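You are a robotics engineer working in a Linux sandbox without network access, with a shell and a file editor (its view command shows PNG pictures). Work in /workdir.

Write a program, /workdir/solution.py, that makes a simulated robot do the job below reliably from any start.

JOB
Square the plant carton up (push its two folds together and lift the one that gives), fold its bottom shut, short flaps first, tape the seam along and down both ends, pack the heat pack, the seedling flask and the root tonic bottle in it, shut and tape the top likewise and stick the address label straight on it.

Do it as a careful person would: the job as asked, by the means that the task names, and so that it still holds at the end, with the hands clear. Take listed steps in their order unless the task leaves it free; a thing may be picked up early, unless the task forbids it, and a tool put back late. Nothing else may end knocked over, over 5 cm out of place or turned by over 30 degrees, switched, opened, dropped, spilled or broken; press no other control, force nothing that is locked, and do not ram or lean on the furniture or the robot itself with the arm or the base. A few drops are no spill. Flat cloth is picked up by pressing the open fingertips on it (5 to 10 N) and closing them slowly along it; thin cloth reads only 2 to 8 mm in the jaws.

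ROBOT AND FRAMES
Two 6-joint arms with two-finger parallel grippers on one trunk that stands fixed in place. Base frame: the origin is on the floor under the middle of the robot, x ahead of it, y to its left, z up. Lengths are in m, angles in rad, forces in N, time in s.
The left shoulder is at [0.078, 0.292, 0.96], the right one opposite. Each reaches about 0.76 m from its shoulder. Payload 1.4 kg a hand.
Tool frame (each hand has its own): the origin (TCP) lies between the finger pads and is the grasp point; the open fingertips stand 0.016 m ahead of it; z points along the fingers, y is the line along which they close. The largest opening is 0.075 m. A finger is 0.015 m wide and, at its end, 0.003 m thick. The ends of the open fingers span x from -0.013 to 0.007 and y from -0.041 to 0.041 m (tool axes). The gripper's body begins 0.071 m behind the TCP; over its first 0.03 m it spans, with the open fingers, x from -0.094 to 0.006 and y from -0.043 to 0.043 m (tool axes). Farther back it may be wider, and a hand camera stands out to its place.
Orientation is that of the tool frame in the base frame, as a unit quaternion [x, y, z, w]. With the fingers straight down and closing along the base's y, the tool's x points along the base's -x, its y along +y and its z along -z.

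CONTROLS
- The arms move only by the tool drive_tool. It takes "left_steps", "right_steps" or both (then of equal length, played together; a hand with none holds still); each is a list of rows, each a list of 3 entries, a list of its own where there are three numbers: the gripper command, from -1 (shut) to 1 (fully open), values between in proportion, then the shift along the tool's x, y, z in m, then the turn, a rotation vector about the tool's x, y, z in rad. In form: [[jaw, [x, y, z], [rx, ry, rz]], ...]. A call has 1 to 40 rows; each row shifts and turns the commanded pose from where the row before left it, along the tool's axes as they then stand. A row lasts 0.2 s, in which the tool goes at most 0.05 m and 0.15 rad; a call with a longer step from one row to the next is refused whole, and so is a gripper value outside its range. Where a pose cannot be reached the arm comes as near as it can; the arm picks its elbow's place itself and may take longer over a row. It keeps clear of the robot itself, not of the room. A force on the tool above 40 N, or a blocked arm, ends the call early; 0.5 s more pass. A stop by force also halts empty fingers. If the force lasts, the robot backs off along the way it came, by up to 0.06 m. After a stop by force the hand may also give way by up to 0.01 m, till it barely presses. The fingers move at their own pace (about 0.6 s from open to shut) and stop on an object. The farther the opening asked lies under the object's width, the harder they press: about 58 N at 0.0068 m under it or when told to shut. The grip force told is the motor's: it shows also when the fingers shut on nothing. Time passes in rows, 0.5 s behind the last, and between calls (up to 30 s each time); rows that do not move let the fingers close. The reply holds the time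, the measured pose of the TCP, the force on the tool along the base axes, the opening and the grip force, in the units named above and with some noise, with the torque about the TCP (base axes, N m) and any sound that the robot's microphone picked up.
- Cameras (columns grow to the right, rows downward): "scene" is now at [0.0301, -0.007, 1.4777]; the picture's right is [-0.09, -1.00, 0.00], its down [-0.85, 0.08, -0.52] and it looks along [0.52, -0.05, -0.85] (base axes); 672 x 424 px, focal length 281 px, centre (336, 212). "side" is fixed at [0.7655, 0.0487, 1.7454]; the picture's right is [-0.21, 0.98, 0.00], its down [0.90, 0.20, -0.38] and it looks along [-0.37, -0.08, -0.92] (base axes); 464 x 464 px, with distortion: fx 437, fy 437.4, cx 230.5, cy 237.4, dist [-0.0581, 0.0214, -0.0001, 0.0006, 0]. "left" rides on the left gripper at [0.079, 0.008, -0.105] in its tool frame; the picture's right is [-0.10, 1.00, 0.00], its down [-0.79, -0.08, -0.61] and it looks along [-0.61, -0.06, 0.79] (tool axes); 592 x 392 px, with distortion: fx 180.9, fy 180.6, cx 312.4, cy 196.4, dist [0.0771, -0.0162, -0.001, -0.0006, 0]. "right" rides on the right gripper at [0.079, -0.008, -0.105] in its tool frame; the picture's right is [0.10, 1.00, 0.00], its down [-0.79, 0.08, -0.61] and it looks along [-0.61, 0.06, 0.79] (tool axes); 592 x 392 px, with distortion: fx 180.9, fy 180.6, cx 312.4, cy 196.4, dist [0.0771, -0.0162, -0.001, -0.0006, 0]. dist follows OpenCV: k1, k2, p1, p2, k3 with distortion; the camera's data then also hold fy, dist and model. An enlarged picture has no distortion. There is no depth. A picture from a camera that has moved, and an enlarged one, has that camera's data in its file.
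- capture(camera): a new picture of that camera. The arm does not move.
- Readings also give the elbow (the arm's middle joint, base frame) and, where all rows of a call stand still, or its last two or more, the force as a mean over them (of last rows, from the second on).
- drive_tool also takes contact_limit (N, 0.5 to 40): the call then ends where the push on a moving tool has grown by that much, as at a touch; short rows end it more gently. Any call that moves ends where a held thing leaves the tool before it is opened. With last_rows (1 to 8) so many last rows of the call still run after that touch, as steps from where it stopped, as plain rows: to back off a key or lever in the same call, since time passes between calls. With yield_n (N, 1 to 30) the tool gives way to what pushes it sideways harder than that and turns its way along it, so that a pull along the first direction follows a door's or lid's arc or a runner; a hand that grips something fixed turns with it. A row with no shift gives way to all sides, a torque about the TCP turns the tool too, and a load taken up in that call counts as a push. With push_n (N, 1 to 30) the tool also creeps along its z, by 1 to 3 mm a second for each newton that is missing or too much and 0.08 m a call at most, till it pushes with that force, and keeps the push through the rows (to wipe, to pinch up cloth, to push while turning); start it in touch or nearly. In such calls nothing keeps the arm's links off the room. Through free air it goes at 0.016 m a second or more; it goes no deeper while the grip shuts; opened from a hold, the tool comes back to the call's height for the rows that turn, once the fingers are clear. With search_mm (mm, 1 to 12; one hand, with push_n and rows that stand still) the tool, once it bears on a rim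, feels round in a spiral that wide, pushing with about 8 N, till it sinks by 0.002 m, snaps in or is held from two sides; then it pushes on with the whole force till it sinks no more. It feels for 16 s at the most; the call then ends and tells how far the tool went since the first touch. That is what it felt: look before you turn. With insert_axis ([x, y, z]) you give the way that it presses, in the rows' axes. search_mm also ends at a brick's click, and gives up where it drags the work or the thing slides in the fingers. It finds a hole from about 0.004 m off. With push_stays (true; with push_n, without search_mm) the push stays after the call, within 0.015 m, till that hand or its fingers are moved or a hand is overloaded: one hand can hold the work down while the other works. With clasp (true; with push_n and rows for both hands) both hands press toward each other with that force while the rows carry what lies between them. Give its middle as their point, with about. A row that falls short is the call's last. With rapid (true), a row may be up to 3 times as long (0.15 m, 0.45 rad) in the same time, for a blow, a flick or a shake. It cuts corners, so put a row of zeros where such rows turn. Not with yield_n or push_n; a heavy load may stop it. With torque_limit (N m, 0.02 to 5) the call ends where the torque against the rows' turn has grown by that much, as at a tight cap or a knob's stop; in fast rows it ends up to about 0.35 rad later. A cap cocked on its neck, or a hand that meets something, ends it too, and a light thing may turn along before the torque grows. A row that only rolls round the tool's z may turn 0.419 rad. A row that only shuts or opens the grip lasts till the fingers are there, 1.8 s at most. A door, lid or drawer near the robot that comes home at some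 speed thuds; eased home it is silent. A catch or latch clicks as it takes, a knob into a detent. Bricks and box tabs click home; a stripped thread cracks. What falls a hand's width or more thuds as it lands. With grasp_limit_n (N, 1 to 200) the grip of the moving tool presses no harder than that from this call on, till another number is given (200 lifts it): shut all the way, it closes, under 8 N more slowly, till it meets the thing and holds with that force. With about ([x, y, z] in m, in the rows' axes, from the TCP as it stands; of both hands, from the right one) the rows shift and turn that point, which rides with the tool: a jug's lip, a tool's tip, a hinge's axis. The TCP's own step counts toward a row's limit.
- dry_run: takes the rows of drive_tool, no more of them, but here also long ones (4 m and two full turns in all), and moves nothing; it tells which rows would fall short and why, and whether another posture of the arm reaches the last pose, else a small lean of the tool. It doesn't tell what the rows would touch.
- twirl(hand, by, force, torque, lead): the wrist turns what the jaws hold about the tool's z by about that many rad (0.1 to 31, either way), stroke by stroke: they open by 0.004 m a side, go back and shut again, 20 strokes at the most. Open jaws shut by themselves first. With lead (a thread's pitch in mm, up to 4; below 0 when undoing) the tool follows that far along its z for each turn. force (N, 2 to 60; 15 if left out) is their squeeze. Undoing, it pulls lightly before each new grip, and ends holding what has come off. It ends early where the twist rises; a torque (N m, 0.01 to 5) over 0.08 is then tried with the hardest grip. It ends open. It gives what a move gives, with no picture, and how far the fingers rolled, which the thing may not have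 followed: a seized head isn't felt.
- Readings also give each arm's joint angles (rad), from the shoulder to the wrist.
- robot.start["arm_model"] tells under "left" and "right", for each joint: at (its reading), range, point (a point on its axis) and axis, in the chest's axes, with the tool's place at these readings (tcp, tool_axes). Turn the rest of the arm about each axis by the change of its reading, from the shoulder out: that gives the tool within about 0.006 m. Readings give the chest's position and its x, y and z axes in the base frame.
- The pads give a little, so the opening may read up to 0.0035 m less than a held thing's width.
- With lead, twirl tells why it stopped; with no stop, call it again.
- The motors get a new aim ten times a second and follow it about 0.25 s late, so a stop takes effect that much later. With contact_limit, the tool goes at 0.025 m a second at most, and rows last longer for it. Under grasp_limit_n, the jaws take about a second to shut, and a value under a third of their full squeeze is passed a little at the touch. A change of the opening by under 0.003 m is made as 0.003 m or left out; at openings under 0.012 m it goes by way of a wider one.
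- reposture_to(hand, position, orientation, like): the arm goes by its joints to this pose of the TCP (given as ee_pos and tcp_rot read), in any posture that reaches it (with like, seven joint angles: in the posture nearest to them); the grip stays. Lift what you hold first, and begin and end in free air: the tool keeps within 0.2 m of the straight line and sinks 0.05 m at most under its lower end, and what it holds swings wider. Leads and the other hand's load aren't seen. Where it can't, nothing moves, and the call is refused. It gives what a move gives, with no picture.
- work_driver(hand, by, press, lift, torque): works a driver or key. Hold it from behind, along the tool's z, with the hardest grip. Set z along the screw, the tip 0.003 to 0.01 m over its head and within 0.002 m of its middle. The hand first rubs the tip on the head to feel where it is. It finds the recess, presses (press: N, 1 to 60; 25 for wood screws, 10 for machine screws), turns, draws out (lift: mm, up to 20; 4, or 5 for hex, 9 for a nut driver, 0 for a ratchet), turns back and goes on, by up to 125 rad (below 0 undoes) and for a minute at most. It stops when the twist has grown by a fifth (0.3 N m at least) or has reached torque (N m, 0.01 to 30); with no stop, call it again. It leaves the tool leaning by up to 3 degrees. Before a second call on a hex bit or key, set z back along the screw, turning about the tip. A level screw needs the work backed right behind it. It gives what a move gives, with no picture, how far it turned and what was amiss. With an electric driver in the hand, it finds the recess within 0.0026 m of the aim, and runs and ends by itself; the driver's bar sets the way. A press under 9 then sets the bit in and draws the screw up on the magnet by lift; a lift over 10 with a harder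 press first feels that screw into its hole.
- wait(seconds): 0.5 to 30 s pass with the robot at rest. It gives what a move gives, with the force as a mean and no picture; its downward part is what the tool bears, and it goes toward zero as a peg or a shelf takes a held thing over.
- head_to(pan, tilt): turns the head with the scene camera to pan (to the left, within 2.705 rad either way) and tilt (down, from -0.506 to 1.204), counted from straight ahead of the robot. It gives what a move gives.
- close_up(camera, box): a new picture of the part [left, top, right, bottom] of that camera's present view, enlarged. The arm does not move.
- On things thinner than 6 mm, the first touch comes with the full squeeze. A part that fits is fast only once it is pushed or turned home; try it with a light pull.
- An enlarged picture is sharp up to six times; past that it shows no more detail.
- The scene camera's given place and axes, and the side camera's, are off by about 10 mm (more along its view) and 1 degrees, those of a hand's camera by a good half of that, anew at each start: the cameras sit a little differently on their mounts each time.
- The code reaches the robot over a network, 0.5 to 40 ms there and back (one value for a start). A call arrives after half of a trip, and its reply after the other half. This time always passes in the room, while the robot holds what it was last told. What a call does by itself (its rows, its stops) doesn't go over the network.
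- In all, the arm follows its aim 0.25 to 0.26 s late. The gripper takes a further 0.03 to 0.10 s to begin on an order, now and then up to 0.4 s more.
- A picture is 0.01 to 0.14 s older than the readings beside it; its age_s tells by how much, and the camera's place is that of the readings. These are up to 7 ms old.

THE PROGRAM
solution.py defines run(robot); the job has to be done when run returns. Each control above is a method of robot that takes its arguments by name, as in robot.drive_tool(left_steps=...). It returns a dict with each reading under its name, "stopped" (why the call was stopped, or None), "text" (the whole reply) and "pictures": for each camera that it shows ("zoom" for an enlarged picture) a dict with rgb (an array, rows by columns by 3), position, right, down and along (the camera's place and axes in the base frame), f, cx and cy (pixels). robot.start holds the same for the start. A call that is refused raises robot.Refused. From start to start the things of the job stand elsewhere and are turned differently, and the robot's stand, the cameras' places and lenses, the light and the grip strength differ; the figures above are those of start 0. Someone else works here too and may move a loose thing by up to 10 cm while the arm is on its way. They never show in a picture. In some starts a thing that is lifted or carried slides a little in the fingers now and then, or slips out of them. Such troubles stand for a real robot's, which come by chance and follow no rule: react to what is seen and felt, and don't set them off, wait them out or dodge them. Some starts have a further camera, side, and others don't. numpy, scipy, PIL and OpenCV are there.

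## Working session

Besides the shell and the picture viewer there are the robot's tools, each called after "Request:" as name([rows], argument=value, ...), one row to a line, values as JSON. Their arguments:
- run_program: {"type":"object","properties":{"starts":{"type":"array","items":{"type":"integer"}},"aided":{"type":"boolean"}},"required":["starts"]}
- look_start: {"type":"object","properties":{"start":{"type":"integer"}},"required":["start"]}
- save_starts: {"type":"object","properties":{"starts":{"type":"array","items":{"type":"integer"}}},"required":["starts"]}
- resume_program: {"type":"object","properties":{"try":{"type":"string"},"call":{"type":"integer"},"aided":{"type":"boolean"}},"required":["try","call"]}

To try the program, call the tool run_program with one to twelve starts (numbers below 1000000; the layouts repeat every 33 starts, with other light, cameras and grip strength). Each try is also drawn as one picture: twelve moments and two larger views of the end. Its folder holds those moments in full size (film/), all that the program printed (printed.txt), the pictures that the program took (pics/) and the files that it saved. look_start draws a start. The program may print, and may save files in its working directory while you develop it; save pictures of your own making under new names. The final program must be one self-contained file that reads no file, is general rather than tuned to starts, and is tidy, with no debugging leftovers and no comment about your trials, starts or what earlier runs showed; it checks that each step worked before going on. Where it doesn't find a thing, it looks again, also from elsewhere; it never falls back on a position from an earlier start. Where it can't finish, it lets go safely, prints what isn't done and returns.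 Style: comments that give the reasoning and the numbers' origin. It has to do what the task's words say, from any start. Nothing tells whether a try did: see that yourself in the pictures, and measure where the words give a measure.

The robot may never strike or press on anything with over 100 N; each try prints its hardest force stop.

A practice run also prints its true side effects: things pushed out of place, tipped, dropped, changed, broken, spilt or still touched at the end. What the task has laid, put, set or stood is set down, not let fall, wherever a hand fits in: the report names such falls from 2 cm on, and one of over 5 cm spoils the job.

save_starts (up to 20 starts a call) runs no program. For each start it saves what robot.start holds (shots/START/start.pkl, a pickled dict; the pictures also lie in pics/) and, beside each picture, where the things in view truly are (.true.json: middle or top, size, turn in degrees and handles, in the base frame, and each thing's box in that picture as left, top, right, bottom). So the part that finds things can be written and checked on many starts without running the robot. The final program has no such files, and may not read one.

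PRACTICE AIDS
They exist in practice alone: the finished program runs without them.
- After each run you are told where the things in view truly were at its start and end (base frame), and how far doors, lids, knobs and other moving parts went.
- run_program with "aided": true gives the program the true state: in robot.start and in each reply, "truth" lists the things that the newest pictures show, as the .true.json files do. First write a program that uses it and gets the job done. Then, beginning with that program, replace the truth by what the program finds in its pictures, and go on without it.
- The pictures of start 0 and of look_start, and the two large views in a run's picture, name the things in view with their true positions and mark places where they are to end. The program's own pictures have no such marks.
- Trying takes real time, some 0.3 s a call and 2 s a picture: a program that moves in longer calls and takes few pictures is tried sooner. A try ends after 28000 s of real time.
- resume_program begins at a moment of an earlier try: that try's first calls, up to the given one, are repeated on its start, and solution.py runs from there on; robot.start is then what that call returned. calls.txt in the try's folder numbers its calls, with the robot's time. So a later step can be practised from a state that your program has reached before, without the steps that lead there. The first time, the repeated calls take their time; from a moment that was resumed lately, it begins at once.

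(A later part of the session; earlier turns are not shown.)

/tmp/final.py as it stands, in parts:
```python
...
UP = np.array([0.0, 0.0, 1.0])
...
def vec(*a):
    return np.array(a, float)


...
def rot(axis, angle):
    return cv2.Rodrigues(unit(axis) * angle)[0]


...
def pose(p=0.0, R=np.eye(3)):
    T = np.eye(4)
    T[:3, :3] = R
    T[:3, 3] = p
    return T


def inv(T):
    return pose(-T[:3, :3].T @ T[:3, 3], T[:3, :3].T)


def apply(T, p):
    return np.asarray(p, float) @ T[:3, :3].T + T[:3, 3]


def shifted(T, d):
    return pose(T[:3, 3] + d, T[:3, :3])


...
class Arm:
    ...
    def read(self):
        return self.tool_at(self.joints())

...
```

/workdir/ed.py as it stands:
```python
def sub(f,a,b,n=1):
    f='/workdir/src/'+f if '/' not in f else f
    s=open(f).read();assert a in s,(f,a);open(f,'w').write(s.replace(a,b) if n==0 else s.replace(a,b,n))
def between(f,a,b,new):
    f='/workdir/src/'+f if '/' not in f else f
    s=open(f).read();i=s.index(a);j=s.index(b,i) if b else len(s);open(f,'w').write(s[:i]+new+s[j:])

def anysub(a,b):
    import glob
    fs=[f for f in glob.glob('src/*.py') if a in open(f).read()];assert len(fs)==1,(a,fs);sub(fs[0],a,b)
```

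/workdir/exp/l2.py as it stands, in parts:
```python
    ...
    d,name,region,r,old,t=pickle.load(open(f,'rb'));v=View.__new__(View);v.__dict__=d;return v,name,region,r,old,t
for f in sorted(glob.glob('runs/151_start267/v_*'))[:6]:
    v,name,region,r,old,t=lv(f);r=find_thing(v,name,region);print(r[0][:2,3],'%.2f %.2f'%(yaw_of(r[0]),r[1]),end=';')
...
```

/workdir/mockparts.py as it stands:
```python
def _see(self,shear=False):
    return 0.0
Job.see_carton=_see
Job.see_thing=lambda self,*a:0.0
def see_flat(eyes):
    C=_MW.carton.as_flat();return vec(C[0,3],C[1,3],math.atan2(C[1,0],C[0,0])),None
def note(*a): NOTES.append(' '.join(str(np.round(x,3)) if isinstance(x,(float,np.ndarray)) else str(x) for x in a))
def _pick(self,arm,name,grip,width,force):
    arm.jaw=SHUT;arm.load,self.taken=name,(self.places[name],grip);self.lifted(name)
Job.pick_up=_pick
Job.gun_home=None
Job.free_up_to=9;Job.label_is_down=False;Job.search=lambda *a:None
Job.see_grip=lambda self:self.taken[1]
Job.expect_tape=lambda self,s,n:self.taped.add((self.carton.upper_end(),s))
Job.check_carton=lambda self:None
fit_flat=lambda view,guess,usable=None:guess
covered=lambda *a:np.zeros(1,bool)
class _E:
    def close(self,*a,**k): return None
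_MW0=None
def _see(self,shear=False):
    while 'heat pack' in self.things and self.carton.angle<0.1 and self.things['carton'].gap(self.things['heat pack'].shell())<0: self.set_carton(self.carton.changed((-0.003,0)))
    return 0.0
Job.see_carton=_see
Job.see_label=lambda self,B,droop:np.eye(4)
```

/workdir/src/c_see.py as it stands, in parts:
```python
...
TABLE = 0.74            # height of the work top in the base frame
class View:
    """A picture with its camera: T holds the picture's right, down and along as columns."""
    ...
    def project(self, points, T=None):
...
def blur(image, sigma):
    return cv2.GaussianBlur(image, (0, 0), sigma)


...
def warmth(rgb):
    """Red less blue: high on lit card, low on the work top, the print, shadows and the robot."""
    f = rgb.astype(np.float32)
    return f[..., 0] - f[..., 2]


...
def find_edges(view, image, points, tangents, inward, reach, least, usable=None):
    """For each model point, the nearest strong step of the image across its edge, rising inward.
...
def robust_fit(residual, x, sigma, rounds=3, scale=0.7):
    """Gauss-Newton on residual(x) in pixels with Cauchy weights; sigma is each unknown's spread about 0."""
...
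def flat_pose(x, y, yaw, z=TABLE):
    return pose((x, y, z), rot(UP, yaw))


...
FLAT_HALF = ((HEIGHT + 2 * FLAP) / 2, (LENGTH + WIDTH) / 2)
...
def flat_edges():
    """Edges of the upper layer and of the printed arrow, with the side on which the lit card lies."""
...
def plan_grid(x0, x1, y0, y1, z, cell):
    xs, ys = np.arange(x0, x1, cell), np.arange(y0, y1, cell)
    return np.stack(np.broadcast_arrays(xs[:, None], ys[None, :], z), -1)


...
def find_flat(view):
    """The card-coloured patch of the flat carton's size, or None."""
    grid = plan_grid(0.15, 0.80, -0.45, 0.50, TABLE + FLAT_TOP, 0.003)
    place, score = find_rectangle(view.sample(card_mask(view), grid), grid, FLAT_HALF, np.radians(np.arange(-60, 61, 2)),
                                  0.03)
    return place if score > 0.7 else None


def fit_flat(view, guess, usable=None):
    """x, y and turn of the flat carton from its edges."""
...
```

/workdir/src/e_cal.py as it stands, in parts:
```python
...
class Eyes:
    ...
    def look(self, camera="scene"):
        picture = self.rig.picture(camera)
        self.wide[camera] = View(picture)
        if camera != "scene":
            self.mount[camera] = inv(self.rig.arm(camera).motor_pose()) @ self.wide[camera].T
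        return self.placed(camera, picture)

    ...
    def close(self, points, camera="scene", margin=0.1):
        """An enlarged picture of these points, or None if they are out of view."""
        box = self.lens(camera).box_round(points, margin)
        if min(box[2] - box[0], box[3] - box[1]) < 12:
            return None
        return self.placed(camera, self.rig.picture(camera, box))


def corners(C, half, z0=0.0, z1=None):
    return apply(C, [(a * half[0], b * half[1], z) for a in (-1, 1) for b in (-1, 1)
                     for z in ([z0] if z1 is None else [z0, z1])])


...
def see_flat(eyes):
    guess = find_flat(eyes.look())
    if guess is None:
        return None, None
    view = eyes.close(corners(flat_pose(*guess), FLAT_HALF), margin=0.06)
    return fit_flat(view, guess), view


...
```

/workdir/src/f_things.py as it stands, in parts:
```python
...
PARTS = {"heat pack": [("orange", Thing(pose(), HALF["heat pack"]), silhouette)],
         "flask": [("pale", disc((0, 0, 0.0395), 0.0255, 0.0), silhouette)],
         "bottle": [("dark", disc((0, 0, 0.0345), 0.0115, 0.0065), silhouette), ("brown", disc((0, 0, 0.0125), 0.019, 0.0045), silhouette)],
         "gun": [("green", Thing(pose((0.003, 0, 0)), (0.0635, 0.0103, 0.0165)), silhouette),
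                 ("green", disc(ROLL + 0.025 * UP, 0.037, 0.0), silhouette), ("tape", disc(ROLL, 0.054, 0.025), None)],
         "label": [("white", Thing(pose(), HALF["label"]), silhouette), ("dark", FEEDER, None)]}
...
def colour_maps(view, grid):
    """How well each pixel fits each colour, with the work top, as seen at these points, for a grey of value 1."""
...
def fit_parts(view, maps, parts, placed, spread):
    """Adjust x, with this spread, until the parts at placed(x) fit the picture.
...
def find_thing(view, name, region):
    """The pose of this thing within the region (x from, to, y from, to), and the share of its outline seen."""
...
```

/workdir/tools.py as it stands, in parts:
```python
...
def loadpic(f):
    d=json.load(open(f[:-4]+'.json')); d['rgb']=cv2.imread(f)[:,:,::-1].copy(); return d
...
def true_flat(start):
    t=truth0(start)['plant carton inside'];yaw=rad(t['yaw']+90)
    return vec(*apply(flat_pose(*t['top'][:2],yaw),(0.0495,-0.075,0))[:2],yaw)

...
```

View /tmp/a.png

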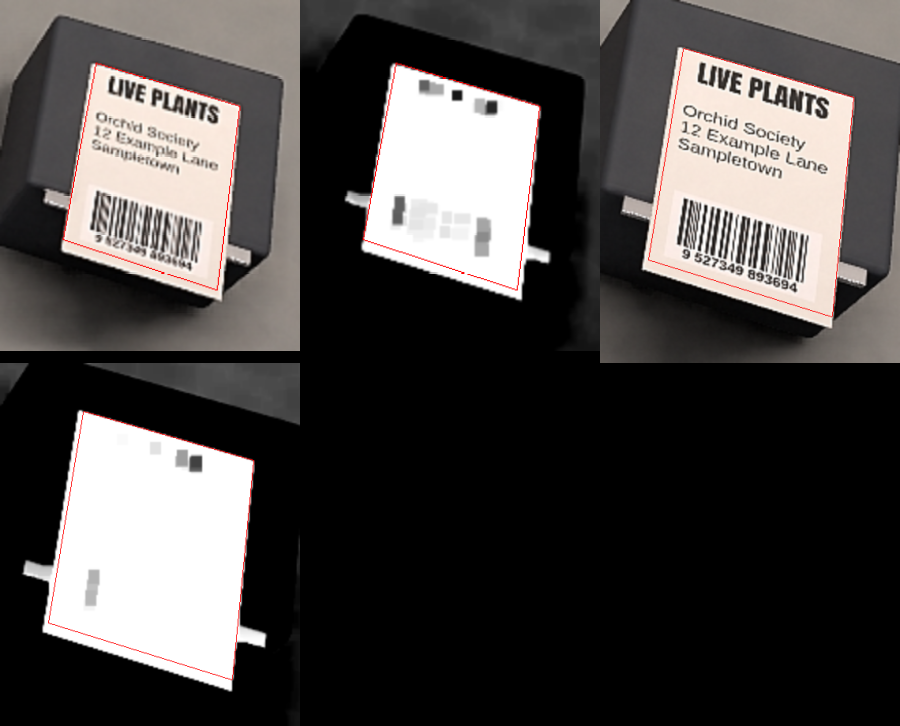

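```bash
cd /workdir && cut -c1-260 runs/151_start267/log.txt | head -20; cat > /tmp/l5.py <<'EOF'
exec(open('tools.py').read())
import pickle,glob
note=lambda *a:None
def lv(f):
    d,name,region,r,old,t=pickle.load(open(f,'rb'));v=View.__new__(View);v.__dict__=d;return v,name,region,r,old,t
v,name,region,r,old,t=lv('runs/151_start267/v_051_labe.pkl');print(t, v.T, v.f)
seen=set()
for f in sorted(glob.glob('runs/1[345][0-9]_*/v_*labe.pkl')):
    k=f.split('/')[1]
    if k in seen: continue
    v,name,region,r,old,t=lv(f)
    if v.f[0]<200 or (r[1]<0.6 and '267' not in k): continue
    seen.add(k)
    m=colour_maps(v,plan_grid(*(np.asarray(region)+vec(-1,1,-1,1)*0.03),TABLE,0.005))
    P,s0=find_thing(v,name,region)
    F,sh=fit_parts(v,m,PARTS['label'],lambda x:shifted(P,x[2]*(v.T[:3,3]-P[:3,3]))@pose((x[0],x[1],0),rot(UP,x[3])),(0.01,0.01,0.05,0.1))
    print(k[4:],np.round(P[:2,3],2),'%.2f %.2f'%(s0,sh),'dz %.0f'%(1000*(F[2,3]-P[2,3])),end=' | ')
EOF
python3 /tmp/l5.py
```

```text
[44] calibration [0.4 0.3 0.4 0.4 0.4 0.2 0.3 0.1 0.2 0.4 0.4 0.2 0.3 0.2 0.9 0.5 0.4 0.4]
[44] scene [-0.0001  0.0023  0.0013 -0.0104 -0.002  -0.0008] [ 0.4811 -0.0064  0.5753]
flat [ 0.4811 -0.0064  0.5744] true []
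CKPT 0 49
[64] search label [0.7387 0.1288] [0.49, 0.52, 0.37, 0.44, 0.49, 0.46]
Traceback (most recent call last):
  File "solution.py", line 3206, in run
    try: main(w)
         ~~~~^^^
  File "solution.py", line 3251, in main
    w.search('label');lab('search');L=w.places['label']
    ~~~~~~~~^^^^^^^^^
  File "solution.py", line 1452, in search
    raise Mishap("the %s is not to be seen" % name)
<run_path>.Mishap: the label is not to be seen

{'plant carton': {'name': 'plant carton', 'centre': [0.432, 0.06, 0.742], 'size': [0.22, 0.111, 0.004], 'yaw': -57.0, 'tilt': 0, 'foot_top_z': [0.74, 0.743]}, 'heat pack': {'name': 'heat pack', 'centre': [0.628, 0.202, 0.751], 'size': [0.09, 0.05, 0.022], 'yaw': -160.0, 'tilt': 0, 'foot_top_z': [0.74, 0.762]}, 'plant carton inside': {'name': 'plant carton inside', 'top': [0.39, 0.033, 0.818], 'size': [0.208, 0.138], 'yaw': -57.0}, 'seedling flask': {'name': 'seedling flask', 'centre': [0.387, 0.236, 0.779], 'size': [0.053, 0.053, 0.079], 'yaw': -88.0, 'tilt': 0, 'foot_top_z': [0.74, 0.819]}, 'root tonic bottle': {'name': 'root tonic bottle', 'centre': [0.644, 0.113, 0.781], 'size': [0.038, 0.038, 0.082], 'yaw': -167.0, 'tilt': 0, 'foot_top_z': [0.74, 0.822]}, 'address label': {'name': 'address label', 'centre': [0.4, -0.296, 0.815], 'size': [0.076, 0.114, 0.0], 'yaw': -104.0, 'tilt': 0, 'foot_top_z': [0.814, 0.816]}, 'label feeder': {'name': 'label feeder', 'centre': [0.425, -0.303, 0.777], 'size': [0.12, 0.118, 0.075], 'yaw': -104.0, 'tilt': 0, 'foot_top_z': [0.74, 0.815]}, 'pot deck': {'name': 'pot deck', 'centre': [0.518, -0.595, 0.754], 'size': [0.258, 0.068, 0.029], 'yaw': -2.0, 'tilt': 0, 'foot_top_z': [0.74, 0.769]}, 'green tape gun': {'name': 'green tape gun', 'centre': [0.494, 0.368, 0.769], 'size': [0.307, 0.125, 0.058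], 'yaw': 0.0, 'tilt': 0, 'foot_top_z': [0.74, 0.798], 'handles': [[0.401, 0.351, 0.769]]}, 'parts block': {'name': 'parts block', 'centre': [0.408, -0.82, 0.748], 'size': [0.23, 0.044, 0.017], 'yaw': -90.0, 'tilt': 0, 'foot_top_z': [0.74, 0.757]}, 'level float': {'name': 'level float', 'centre': [0.408, -0.863, 0.789], 'size': [0.016, 0.016, 0.088], 'yaw': -90.0, 'tilt': 0, 'foot_top_z': [0.745, 0.833]}} [[ 0.1022 -0.8424  0.5291  0.0303]
 [-0.9948 -0.0859  0.0554  0.0077]
 [-0.0012 -0.5319 -0.8468  1.4778]
 [ 0.      0.      0.      1.    ]] [1066.7 1066.7]
start231 [0.7  0.23] 0.48 0.49 dz -15 | start232 [0.65 0.05] 0.56 0.58 dz 42 | start244 [0.71 0.06] 0.48 0.48 dz 7 | start245 [ 0.65 -0.18] 0.64 0.64 dz -9 | start248 [0.71 0.09] 0.53 0.53 dz 5 | start251 [0.65 0.16] 0.52 0.54 dz 34 | start253 [0.71 0.1 ] 0.52 0.53 dz -8 | start255 [0.71 0.15] 0.49 0.52 dz -23 | start256 [0.65 0.06] 0.53 0.57 dz 43 | start260 [0.71 0.16] 0.44 0.43 dz -15 | start263 [ 0.64 -0.18] 0.67 0.67 dz -6 | start267 [ 0.41 -0.31] 0.78 0.99 dz 25 | 
```

```bash
cd /workdir && cat > /tmp/l6.py <<'EOF'
exec(open('tools.py').read())
import pickle,glob
note=lambda *a:None
def lv(f):
    d,name,region,r,old,t=pickle.load(open(f,'rb'));v=View.__new__(View);v.__dict__=d;return v,name,region,r,old,t
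N={'flask':'seedling flask','bottle':'root tonic bottle','heat pack':'heat pack','label':'address label'}
for f in sorted(glob.glob('runs/151_start267/v_*'))[:6]:
    v,name,region,r,old,t=lv(f)
    print(f[-14:],np.round(v.T[:3,3],4),np.round(v.T[:3,2],3),v.f)
    for k,n in N.items():
        if n not in t: continue
        c=np.array(t[n]['centre']);uv=v.project(c[None])[0]
        if not np.all((uv>30)&(uv<v.size-30)): continue
        T,s=find_thing(v,k,np.repeat(c[:2],2)+0.05*vec(-1,1,-1,1));print('   ',k,c[:2],np.round(1000*(T[:2,3]-c[:2])),'%.2f'%s)
EOF
python3 /tmp/l6.py; cat src/e_cal.py; sed -n 1,80p src/c_see.py
```

```text
v_050_labe.pkl [0.0303 0.0077 1.4778] [ 0.529  0.055 -0.847] [691.7 691.7]
    label [ 0.4   -0.296] [  8. -13.] 0.77
v_051_labe.pkl [0.0303 0.0077 1.4778] [ 0.529  0.055 -0.847] [1066.7 1066.7]
    label [ 0.4   -0.296] [  8. -13.] 0.76
v_052_labe.pkl [0.0303 0.0077 1.4778] [ 0.529  0.055 -0.847] [722.4 722.4]
    flask [0.387 0.236] [11.  9.] 1.00
    bottle [0.644 0.113] [25.  5.] 0.88
    heat pack [0.628 0.202] [23.  9.] 1.00
v_053_labe.pkl [0.0303 0.0077 1.4778] [ 0.529  0.055 -0.847] [1654.2 1654.2]
    bottle [0.644 0.113] [25.  5.] 0.87
v_054_labe.pkl [0.0303 0.0077 1.4778] [ 0.529  0.055 -0.847] [750.9 750.9]
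    flask [0.387 0.236] [11.  9.] 1.00
    heat pack [0.628 0.202] [23.  9.] 1.00
v_055_labe.pkl [0.0303 0.0077 1.4778] [ 0.529  0.055 -0.847] [1444.8 1444.8]

# --------------------------------------------------------------- calibration
# The hands truly lie some degrees from where the motors read them, and the cameras sit askew on their
# mounts. The flat carton is a large target of known size, so a few looks at it from each hand give every
# joint's zero offset, the cameras' mounts and the carton's place, all in one frame.

PARK = {h: fk(h, vec(SIDE[h] * 0.9, 0.1, 1.6, 1.2, 0, 0)) for h in HANDS}      # high and out at the sides
HAND_CAMERA = vec(0.079, 0.0, -0.105)


class Eyes:
    """Pictures with their cameras' corrected places."""

    def __init__(self, rig):
        self.rig = rig
        self.fix = {"scene": np.eye(4)}     # scene: a correction in the base frame, as the head keeps still
        self.wide = {}                      # each camera's last whole view, without its picture's pixels
        self.mount = {}                     # hand: the true camera pose in the true tool frame

    def placed(self, camera, picture):
        view = View(picture)
        if camera == "scene":
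            view.T = self.fix["scene"] @ view.T
        else:
            told = inv(self.rig.arm(camera).motor_pose()) @ view.T
            view.T = self.rig.arm(camera).read() @ self.fix.get(camera, np.eye(4)) @ told
        return view

    def look(self, camera="scene"):
        picture = self.rig.picture(camera)
        self.wide[camera] = View(picture)
        if camera != "scene":
            self.mount[camera] = inv(self.rig.arm(camera).motor_pose()) @ self.wide[camera].T
        return self.placed(camera, picture)

    def lens(self, camera):
        """The camera's whole view as it now stands, to aim with; it holds no new picture."""
        view = copy.copy(self.wide[camera])
        if camera == "scene":
            view.T = self.fix["scene"] @ view.T
        else:
            view.T = self.rig.arm(camera).read() @ self.fix.get(camera, np.eye(4)) @ self.mount[camera]
        return view

    def close(self, points, camera="scene", margin=0.1):
        """An enlarged picture of these points, or None if they are out of view."""
        box = self.lens(camera).box_round(points, margin)
        if min(box[2] - box[0], box[3] - box[1]) < 12:
            return None
        return self.placed(camera, self.rig.picture(camera, box))


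def corners(C, half, z0=0.0, z1=None):
    return apply(C, [(a * half[0], b * half[1], z) for a in (-1, 1) for b in (-1, 1)
                     for z in ([z0] if z1 is None else [z0, z1])])


def calibration_poses(hand, C, count):
    """Hand poses that look at the carton from well above the things, as unlike in their joints as may be."""
    rng, poses = np.random.default_rng(0), []
    for _ in range(20000):
        camera = C[:3, 3] + rng.uniform((-0.25, -0.25, 0.24), (0.05, 0.25, 0.40))
        sight = C[:3, 3] + rng.normal(0, 0.03, 3) * (1, 1, 0) - camera
        R = frame(sight, rot(UP, rng.uniform(-2, 2)) @ EY) @ rot(EY, rng.uniform(0.1, 0.3))
        T = pose(camera - R @ HAND_CAMERA, R)
        q, margin = ik(hand, T)
        if margin > 0.12 and T[2, 3] > 0.90 and T[0, 3] > 0.25 and SIDE[hand] * T[1, 3] > -0.15 and q[2] < 2.4:
            poses.append((T, q))
            if len(poses) == 200:
                break
    chosen = [poses[0]]
    while len(chosen) < count:
        chosen.append(max(poses, key=lambda a: min(np.linalg.norm((a[1] - b[1]) * (2, 1.5, 1.5, 1, 1.5, 0.6))
                                                   for b in chosen)))
    return [T for T, _ in sorted(chosen, key=lambda a: a[1][5])]


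def not_fingers(view):
    dark = cv2.morphologyEx((view.rgb.max(2) < 0.45 * np.percentile(view.rgb.max(2), 70)).astype(np.uint8),
                            cv2.MORPH_OPEN, np.ones((7, 7)))
    return 1 - cv2.dilate(dark, np.ones((9, 9)))


def sight_flat(view, C):
    """Turn the camera until the carton's patch, then its edges, fit. Returns the edge points found."""
    grid = plan_grid(-0.17, 0.17, -0.22, 0.22, 0.01, 0.012).reshape(-1, 3)
    inside = np.where(np.all(np.abs(grid[:, :2]) < FLAT_HALF, 1), 1.0, -1.0)
    grid, free, T0 = apply(C, grid), not_fingers(view), view.T
    patch = blur((2 * card_mask(view) - 1) * free, 2)

    def score(x):
        uv = view.project(grid, nudged(T0, x)).astype(np.float32)
        return cv2.remap(patch, uv[None, :, 0], uv[None, :, 1], cv2.INTER_LINEAR)[0] @ inside

    x = np.zeros(6)
    for step in (0.04, 0.02, 0.01, 0.005):
        for _ in range(8):
            x = max([x] + [x + s * step * e for e in np.diag((0, 0, 0.2, 1, 1, 1))[2:] for s in (-1, 1)], key=score)
    points, tangents, inward = flat_edges()
    P, image = apply(C, points), blur(warmth(view.rgb), 0.6)
    for reach in (8, 5, 3, 2):
        view.T = nudged(T0, x)
        ok, found, normal = find_edges(view, image, P, tangents @ C[:3, :3].T, inward @ C[:3, :3].T, reach, 6, free)
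        x = robust_fit(lambda x: np.sum((view.project(P, nudged(T0, x)) - found) * normal, 1)[ok],
                       x, [0.03] * 3 + [0.1] * 3, scale=reach / 6)
    return points[ok], found[ok], normal[ok]


def solve_offsets(sightings, guess, x):
    """x: the carton's place (3), then for each hand its joint offsets (6), camera mount error (6) and shift (3)."""
    def residuals(x):
        C, out = flat_pose(*(guess + x[:3])), []
        for hand, q, mount, view, points, found, normal in sightings:
            own = x[3:18] if hand == "left" else x[18:]
            T = nudged(shifted(fk(hand, q + own[:6]), own[12:]) @ mount, own[6:12])
            out.append(np.sum((view.project(apply(C, points), T) - found) * normal, 1))
        return out

    # Spreads as the robot's description gives them; a picture's points err together, hence the factor 1/5.
    sigma = np.r_[0.012, 0.012, 0.012, ([0.012] * 3 + [0.04] * 3 + [0.005] * 3 + [0.008] * 3 + [0.01] * 3) * 2] / 5
    for scale in (8, 3, 1, 0.6):
        x = robust_fit(lambda x: np.concatenate(residuals(x)), x, sigma * scale / 0.6, 2, scale)
    return x, [np.median(np.abs(r)) for r in residuals(x)]


def see_flat(eyes):
    guess = find_flat(eyes.look())
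    if guess is None:
        return None, None
    view = eyes.close(corners(flat_pose(*guess), FLAT_HALF), margin=0.06)
    return fit_flat(view, guess), view


def calibrate(rig, eyes):
    """Returns whether the offsets could be found."""
    guess, scene = see_flat(eyes)
    if guess is None:
        return False
    sightings, x = [], np.zeros(33)
    for hand in HANDS:
        for T in calibration_poses(hand, flat_pose(*guess), 9):
            rig.arm(hand).swing(T)
            view = eyes.look(hand)
            seen = sight_flat(view, flat_pose(*guess))
            if len(seen[0]) > 50:
                sightings.append((hand, rig.arm(hand).joints(), eyes.mount[hand], view, *seen))
        rig.arm(hand).swing(PARK[hand])
    after, _ = see_flat(eyes)
    if after is None or np.abs(after - guess).max() > 0.003 or not sightings:
        return False                        # the carton was moved meanwhile
    x, errors = solve_offsets(sightings, guess, x)
    sightings = [s for s, e in zip(sightings, errors) if e < 1.5]
    if min(sum(s[0] == h for s in sightings) for h in HANDS) < 6:
        return False
    x, errors = solve_offsets(sightings, guess, x)
    note("calibration", np.round(errors, 1))
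    for hand, own in zip(HANDS, (x[3:18], x[18:])):
        rig.arm(hand).set_offset(own[:6], own[12:])
        eyes.fix[hand] = nudged(eyes.mount[hand], own[6:12]) @ inv(eyes.mount[hand])

    # The scene camera: the edges it saw of the carton must fall where the hands found them.
    points, tangents, inward = flat_edges()
    seen, C, T0 = flat_pose(*guess), flat_pose(*(guess + x[:3])), scene.T
    ok, found, normal = find_edges(scene, blur(warmth(scene.rgb), 0.8), apply(seen, points),
                                   tangents @ seen[:3, :3].T, inward @ seen[:3, :3].T, 5, 8)
    y = np.zeros(6)
    for scale in (20, 5, 1):
        y = robust_fit(lambda y: np.sum((scene.project(apply(C, points), nudged(T0, y)) - found) * normal, 1)[ok],
                       y, vec(0.006, 0.006, 0.01, 0.012, 0.012, 0.012) * scale / 4, 2, scale)
    note("scene", y, guess + x[:3])
    eyes.fix["scene"] = nudged(T0, y) @ inv(T0) @ eyes.fix["scene"]
    return True


# ------------------------------------------------------------------- cameras

TABLE = 0.74            # height of the work top in the base frame


class View:
    """A picture with its camera: T holds the picture's right, down and along as columns."""

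    def __init__(self, picture, T=None):
        self.rgb = picture["rgb"]
        if T is None:
            u, _, vt = np.linalg.svd(np.column_stack([picture["right"], picture["down"], picture["along"]]))
            T = pose(picture["position"], u @ vt)
        self.T = T
        self.f = vec(picture["f"], picture.get("fy", picture["f"]))
        self.c = vec(picture["cx"], picture["cy"]) - 0.5
        self.dist = np.array(picture["dist"], float) if picture.get("dist") is not None else None
        self.size = vec(self.rgb.shape[1], self.rgb.shape[0])

    def project(self, points, T=None):
        p = apply(inv(self.T if T is None else T), points)
        n = p[..., :2] / np.maximum(p[..., 2:], 1e-3)
        if self.dist is not None:
            k1, k2, p1, p2, _ = self.dist
            x, y = n[..., 0], n[..., 1]
            r2 = np.minimum(x * x + y * y, 4.0)
            k = 1 + k1 * r2 + k2 * r2 * r2
            n = np.stack([x * k + 2 * p1 * x * y + p2 * (r2 + 2 * x * x),
                          y * k + p1 * (r2 + 2 * y * y) + 2 * p2 * x * y], -1)
        return n * self.f + self.c

    def scale(self, point):
        """Pixels to a metre there."""
        return self.f[0] / np.linalg.norm(point - self.T[:3, 3])

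    def sample(self, image, points):
        """The image (this view's size) looked up at a grid of points in the base frame."""
        uv = self.project(points).astype(np.float32)
        return cv2.remap(image, uv[..., 0], uv[..., 1], cv2.INTER_LINEAR)

    def box_round(self, points, margin=0.1):
        uv = self.project(points)
        low, high = uv.min(0), uv.max(0)
        pad = margin * (high - low).max()
        return [*np.maximum(low - pad, 0), *np.minimum(high + pad, self.size)]


def blur(image, sigma):
    return cv2.GaussianBlur(image, (0, 0), sigma)


def hsv_of(rgb):
    """Hue (degrees), saturation and value (0 to 1) once the grey of the work top is made neutral."""
    f = blur(rgb.astype(np.float32), 0.8) / 255
    top, low = f.max(2), f.min(2)
    grey = f[(top - low < 0.25 * top) & (top > 0.3) & (top < 0.9)]
    if len(grey) > 500:
        tint = np.median(grey, 0)
        f = f * (tint.mean() / tint).astype(np.float32)
    return cv2.split(cv2.cvtColor(f, cv2.COLOR_RGB2HSV))


def warmth(rgb):
    """Red less blue: high on lit card, low on the work top, the print, shadows and the robot."""
    f = rgb.astype(np.float32)
    return f[..., 0] - f[..., 2]


def along_edges(edges, spacing=0.008):
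    """Sample points, tangents and inward directions of edges given as (from, to, inward)."""
    points, tangents, inward = [], [], []
    for a, b, inside in edges:
        a, b = np.asarray(a, float), np.asarray(b, float)
        n = max(2, int(np.linalg.norm(b - a) / spacing))
        points += [a + (b - a) * (i + 0.5) / n for i in range(n)]
        tangents += [unit(b - a)] * n
        inward += [np.asarray(inside, float)] * n
    return np.array(points), np.array(tangents), np.array(inward)
```

```bash
cd /workdir && grep -n "def flat_edges" -B3 -A62 src/c_see.py; ls runs/150_start267/pics | head -5; cat runs/150_start267/pics/$(ls runs/150_start267/pics | grep zoom.json | head -1); grep -n "def " tools.py; grep -n "fit_flat\|see_flat" src/*.py
```

```text
141-FLAT_TOP = 0.0125
142-
143-
144:def flat_edges():
145-    """Edges of the upper layer and of the printed arrow, with the side on which the lit card lies."""
146-    z, h = FLAT_TOP, FLAT_HALF[0]
147-    edges = []
148-    for s in (1, -1):
149-        edges += [((s * h, -0.180, z), (s * h, 0.030, z), -s * EX),
150-                  ((s * 0.060, -0.182, z), (s * 0.128, -0.182, z), EY),
151-                  ((s * 0.060, 0.032, z), (s * 0.126, 0.032, z), -EY),
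152-                  ((s * 0.060, 0.039, z - 0.0005), (s * 0.124, 0.039, z - 0.0005), EY),
153-                  ((s * 0.060, 0.182, 0.0075), (s * 0.124, 0.182, 0.0075), -EY),
154-                  ((-0.029, s * 0.0056, z), (0.003, s * 0.0056, z), s * EY),
155-                  ((0.0065, s * 0.0164, z), (0.032, s * 0.001, z), s * EY)]
156-    edges += [((-0.05, -0.185, z), (0.05, -0.185, z), EY)]
157-    return along_edges(edges, 0.006)
158-
159-
160-def card_mask(view):
161-    h, s, v = hsv_of(view.rgb)
162-    return ((h > 18) & (h < 42) & (s > 0.30) & (s < 0.72) & (v > 0.22)).astype(np.float32)
163-
164-
165-def plan_grid(x0, x1, y0, y1, z, cell):
166-    xs, ys = np.arange(x0, x1, cell), np.arange(y0, y1, cell)
167-    return np.stack(np.broadcast_arrays(xs[:, None], ys[None, :], z), -1)
168-
169-
170-def find_rectangle(mask, grid, half, yaws, rim):
171-    """Where in a plan view a rectangle is fullest and the rim round it emptiest: (x, y, turn), fill less rim."""
172-    cell = grid[1, 0, 0] - grid[0, 0, 0]
173-    k = np.arange(-math.ceil((math.hypot(*half) + rim) / cell), math.ceil((math.hypot(*half) + rim) / cell) + 1) * cell
174-    best = (None, -1.0)
175-    for yaw in yaws:
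176-        c, s = math.cos(yaw), math.sin(yaw)
177-        out = np.maximum(np.abs(c * k[:, None] + s * k) - half[0], np.abs(c * k - s * k[:, None]) - half[1])
178-        inside = np.clip(0.5 - out / cell, 0, 1)
179-        ring = np.clip(0.5 - (out - rim) / cell, 0, 1) - inside
180-        score = cv2.filter2D(mask, -1, inside / inside.sum() - ring / ring.sum(), borderType=cv2.BORDER_CONSTANT)
181-        row, col = np.unravel_index(np.argmax(score), score.shape)
182-        if score[row, col] > best[1]:
183-            best = (vec(*grid[row, col, :2], yaw), score[row, col])
184-    return best
185-
186-
187-def find_flat(view):
188-    """The card-coloured patch of the flat carton's size, or None."""
189-    grid = plan_grid(0.15, 0.80, -0.45, 0.50, TABLE + FLAT_TOP, 0.003)
190-    place, score = find_rectangle(view.sample(card_mask(view), grid), grid, FLAT_HALF, np.radians(np.arange(-60, 61, 2)),
191-                                  0.03)
192-    return place if score > 0.7 else None
193-
194-
195-def fit_flat(view, guess, usable=None):
196-    """x, y and turn of the flat carton from its edges."""
197-    points, tangents, inward = flat_edges()
198-    image, x = blur(warmth(view.rgb), 0.8), np.zeros(3)
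199-    for reach in (14, 7, 3):
200-        C = flat_pose(*(guess + x))
201-        ok, found, normal = find_edges(view, image, apply(C, points), tangents @ C[:3, :3].T, inward @ C[:3, :3].T,
202-                                       reach, 8, usable)
203-        x = robust_fit(lambda x: np.sum((view.project(apply(flat_pose(*(guess + x)), points)) - found) * normal, 1)[ok],
204-                       x, (0.05, 0.05, 0.3), scale=reach / 4)
205-    return guess + x
206-
000_left.json
000_left.png
000_right.json
000_right.png
000_scene.json
{"position": [0.0315, 0.0077, 1.4801], "right": [0.0999, -0.995, 0.0], "down": [-0.837, -0.084, -0.5407], "along": [0.538, 0.054, -0.8412], "f": 913.1, "cx": 271.6, "cy": 176.4, "age_s": 0.045}7:def lastrun(k=1): return sorted(glob.glob('/workdir/runs/*'),key=lambda s:int(s.split('/')[-1].split('_')[0]))[-k]
8:def rundir(n): return glob.glob('/workdir/runs/%03d_*'%n)[0]
9:def loadpic(f):
11:def save(im,f='/tmp/a.png'): cv2.imwrite(f,im[:,:,::-1] if im.ndim==3 else im)
12:def ortho(v,x0,x1,y0,y1,z,res=0.0005,grid=0.05):
22:def note(*a): print(*a)
23:def rundir(n,start=None): return glob.glob('/workdir/runs/%03d_start%s'%(n,'*' if start is None else start))[0]
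24:def recpics(R):
30:def mpose(r,h): return pose(r['last'][h+'_ee_pos'],Rotation.from_quat(r['last'][h+'_tcp_rot']).as_matrix())
31:def truth0(start):
36:def true_flat(start):
41:def loadck(n,name,start=None):
45:        def persistent_load(self,k): return None if k in('robot','img') else globals()[k[2:]]
47:def recview(w,r):
50:def planeview(v,M,a0,a1,b0,b1,z,res=0.00025,grid=0.01,lab=2):
61:def things0(start):
66:def job0(start):
71:def offline(n,name,start=None):
76:def _warn(kind,v):
79:def _setreply(rig):
83:def _mockplay(self,paths,pushes=None,**o):
106:def warns():
110:def why(w,arm,way,cartons,op):
119:def views(n,start):
124:def tile(ims,cols,W,f='/tmp/a.png'):
128:def layout(start):
139:def mock(start=None,w=None):
151:def draw(w,title='',S=400,extra=()):
153:    def uv(p): p=np.atleast_2d(p);return np.column_stack([(0.72-p[:,1])*S,(0.86-p[:,0])*S]).astype(np.int32)
166:def cached(s,n,fresh=False):
172:def pmap(f,S=range(33)):
176:def runviews(n,start):
src/c_see.py:195:def fit_flat(view, guess, usable=None):
src/e_cal.py:126:def see_flat(eyes):
src/e_cal.py:131:    return fit_flat(view, guess), view
src/e_cal.py:136:    guess, scene = see_flat(eyes)
src/e_cal.py:148:    after, _ = see_flat(eyes)
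src/h_square.py:90:            now = see_flat(self.eyes)[0]
src/h_square.py:181:        seen = flat_pose(*fit_flat(view, vec(*C[:2, 3], yaw_of(C)), ~covered(view, self.hiding(), 0.015)))
src/x_job.py:19:        self.set_carton(lying(flat_pose(*see_flat(self.eyes)[0]), FLAT_ANGLE))
```

```bash
cd /workdir && cat > /tmp/e.py <<'EOF'
exec(open('ed.py').read())
sub('c_see.py','''def fit_flat(view, guess, usable=None):
    """x, y and turn of the flat carton from its edges."""
    points, tangents, inward = flat_edges()
    image, x = blur(warmth(view.rgb), 0.8), np.zeros(3)
    for reach in (14, 7, 3):
        C = flat_pose(*(guess + x))
        ok, found, normal = find_edges(view, image, apply(C, points), tangents @ C[:3, :3].T, inward @ C[:3, :3].T,
                                       reach, 8, usable)
        x = robust_fit(lambda x: np.sum((view.project(apply(flat_pose(*(guess + x)), points)) - found) * normal, 1)[ok],
                       x, (0.05, 0.05, 0.3), scale=reach / 4)
    return guess + x
''','''def fit_flat(view, guess, usable=None, doubt=1e-5):
    """x, y and turn of the flat carton from its edges.

    Its size tells its range: the view is moved along its axis, on which its place is in this much doubt.
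    """
    points, tangents, inward = flat_edges()
    image, x, T = blur(warmth(view.rgb), 0.8), np.zeros(4), view.T

    def misses(x):
        return np.sum((view.project(apply(flat_pose(*(guess + x[:3])), points), T @ pose(x[3] * UP)) - found) * normal, 1)[ok]

    for reach in (14, 14, 7, 3):
        C = flat_pose(*(guess + x[:3]))
        ok, found, normal = find_edges(view, image, apply(C, points), tangents @ C[:3, :3].T, inward @ C[:3, :3].T,
                                       reach, 8, usable)
        x = robust_fit(misses, x, (0.05, 0.05, 0.3, doubt), scale=reach / 4)
        view.T = T @ pose(x[3] * UP)
    return guess + x[:3]
''')
EOF
python3 /tmp/e.py; ./mk exp/lab.py; sed -n 9,10p tools.py; sed -n 31,40p tools.py; cat > /tmp/l7.py <<'EOF'
exec(open('tools.py').read())
import glob,json,copy
R=[]
for d in sorted(glob.glob('runs/1[345][0-9]_*')):
    s=int(d.split('start')[1])
    if s<200 or s in [r[0] for r in R]: continue
    z=sorted(glob.glob(d+'/pics/*zoom.png'));w=[f for f in sorted(glob.glob(d+'/pics/*scene.png')) if '000_' not in f]
    if not z or not w or w[0]>z[0]: continue
    v=loadpic(z[0]);g=find_flat(loadpic(w[0]))
    if g is None: continue
    def share(v,p):
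        P,t,i=flat_edges();C=flat_pose(*p)
        return find_edges(v,blur(warmth(v.rgb),0.8),apply(C,P),t@C[:3,:3].T,i@C[:3,:3].T,1.5,8)[0].mean()
    a=fit_flat(v,g);s0=share(v,a);T0=v.T.copy();b=fit_flat(v,g,doubt=0.03);s1=share(v,b);t=true_flat(s%33)
    R.append((s,(inv(T0)@v.T)[2,3]*1000,s0,s1,*(1000*(a[:2]-t[:2])),*(1000*(b[:2]-t[:2]))))
R=np.array(R);np.set_printoptions(suppress=True,linewidth=200)
print(len(R),'range',np.sort(R[:,1]).round())
print(R[np.argsort(-np.abs(R[:,1]))[:8]].round(2));print('rms',np.sqrt((R**2).mean(0)).round(2),R.mean(0).round(2),R[:,3].min())
EOF
python3 /tmp/l7.py
```

```text
def loadpic(f):
    d=json.load(open(f[:-4]+'.json')); d['rgb']=cv2.imread(f)[:,:,::-1].copy(); return d
def truth0(start):
    th={}
    for f in glob.glob(f'/workdir/shots/{start}/pics/*.true.json'):
        for t in json.load(open(f))['things']: th[t['name']]=t
    return th
def true_flat(start):
    t=truth0(start)['plant carton inside'];yaw=rad(t['yaw']+90)
    return vec(*apply(flat_pose(*t['top'][:2],yaw),(0.0495,-0.075,0))[:2],yaw)

class _W: passTraceback (most recent call last):
  File "/tmp/l7.py", line 9, in <module>
    v=loadpic(z[0]);g=find_flat(loadpic(w[0]))
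                      ~~~~~~~~~^^^^^^^^^^^^^^^
  File "/workdir/src/c_see.py", line 190, in find_flat
    place, score = find_rectangle(view.sample(card_mask(view), grid), grid, FLAT_HALF, np.radians(np.arange(-60, 61, 2)),
                                  ^^^^^^^^^^^
AttributeError: 'dict' object has no attribute 'sample'
```

```bash
cd /workdir && sed -i 's/v=loadpic(z\[0\]);g=find_flat(loadpic(w\[0\]))/v=View(loadpic(z[0]));g=find_flat(View(loadpic(w[0])))/' /tmp/l7.py && python3 /tmp/l7.py
```

```text
44 range [-29. -24. -23. -17. -13. -12. -11.  -9.  -8.  -8.  -8.  -7.  -6.  -5.  -3.  -2.  -2.  -1.   1.   2.   2.   3.   3.   4.   4.   4.   4.   5.   8.   9.  10.  10.  11.  11.  11.  12.  12.  13.  14.
  15.  17.  19.  22.  45.]
[[267.    44.93   0.47   1.    20.61  -4.83  27.81   1.03]
 [251.   -28.6    0.47   1.    11.65 -19.98   4.31 -21.99]
 [237.   -23.54   0.48   1.   -13.53 -15.23 -17.73 -13.07]
 [232.   -22.63   0.48   1.   -15.37  -2.41 -19.7   -4.29]
 [271.    21.52   0.55   1.     8.53  -3.41  13.75  -2.23]
 [258.    18.54   0.62   1.    17.58 -24.45  21.47 -22.92]
 [250.    17.06   0.73   1.     7.22 -10.72   9.57  -8.79]
 [256.   -16.62   0.66   1.    -6.88   9.1  -10.83   7.76]]
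rms [252.82  13.3    0.88   1.    10.89   9.82  12.05   9.97] [252.5    1.89   0.86   1.     0.52  -1.94   0.86  -1.78] 1.0
```

```bash
cd /workdir && cat > /tmp/e.py <<'EOF'
exec(open('ed.py').read())
sub('e_cal.py','''def see_flat(eyes):
    guess = find_flat(eyes.look())
    if guess is None:
        return None, None
    view = eyes.close(corners(flat_pose(*guess), FLAT_HALF), margin=0.06)
    return fit_flat(view, guess), view
''','''def see_flat(eyes, doubt=1e-5):
    """The flat carton's place and the view of it. Given a doubt, the head camera's place along its view is corrected by it."""
    guess = find_flat(eyes.look())
    if guess is None:
        return None, None
    view = eyes.close(corners(flat_pose(*guess), FLAT_HALF), margin=0.06)
    told, place = view.T, fit_flat(view, guess, doubt=doubt)
    eyes.fix["scene"] = view.T @ inv(told) @ eyes.fix["scene"]
    return place, view
''')
sub('e_cal.py','''    guess, scene = see_flat(eyes)
''','''    guess, scene = see_flat(eyes, 0.03)
''')
EOF
python3 /tmp/e.py; sed -n 176,186p src/h_square.py; ./mk exp/lab.py
```

```text
        left.move(tips(0.015, 0.008), step=0.001, push=-PIN * UP + X)
        right.move(right.aim)
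        right.move_by(0.05 * UP)
        self.park(right)
        view = self.eyes.close(corners(C, FLAT_HALF), margin=0.1)
        seen = flat_pose(*fit_flat(view, vec(*C[:2, 3], yaw_of(C)), ~covered(view, self.hiding(), 0.015)))
        self.set_carton(lying(seen, FLAT_ANGLE))
        x, _, z = apply(inv(seen) @ left.read(), LOWER_EDGE)
        note("pinned depth %.4f z %.4f" % (x + FLAT_HALF[0], z), apart(C, seen))
        if DEBUG: DEBUG("pinned")
        if x + FLAT_HALF[0] < 0.001 or z > 0.004:      # pressed hard, the tips read 6 mm lower than they are
```

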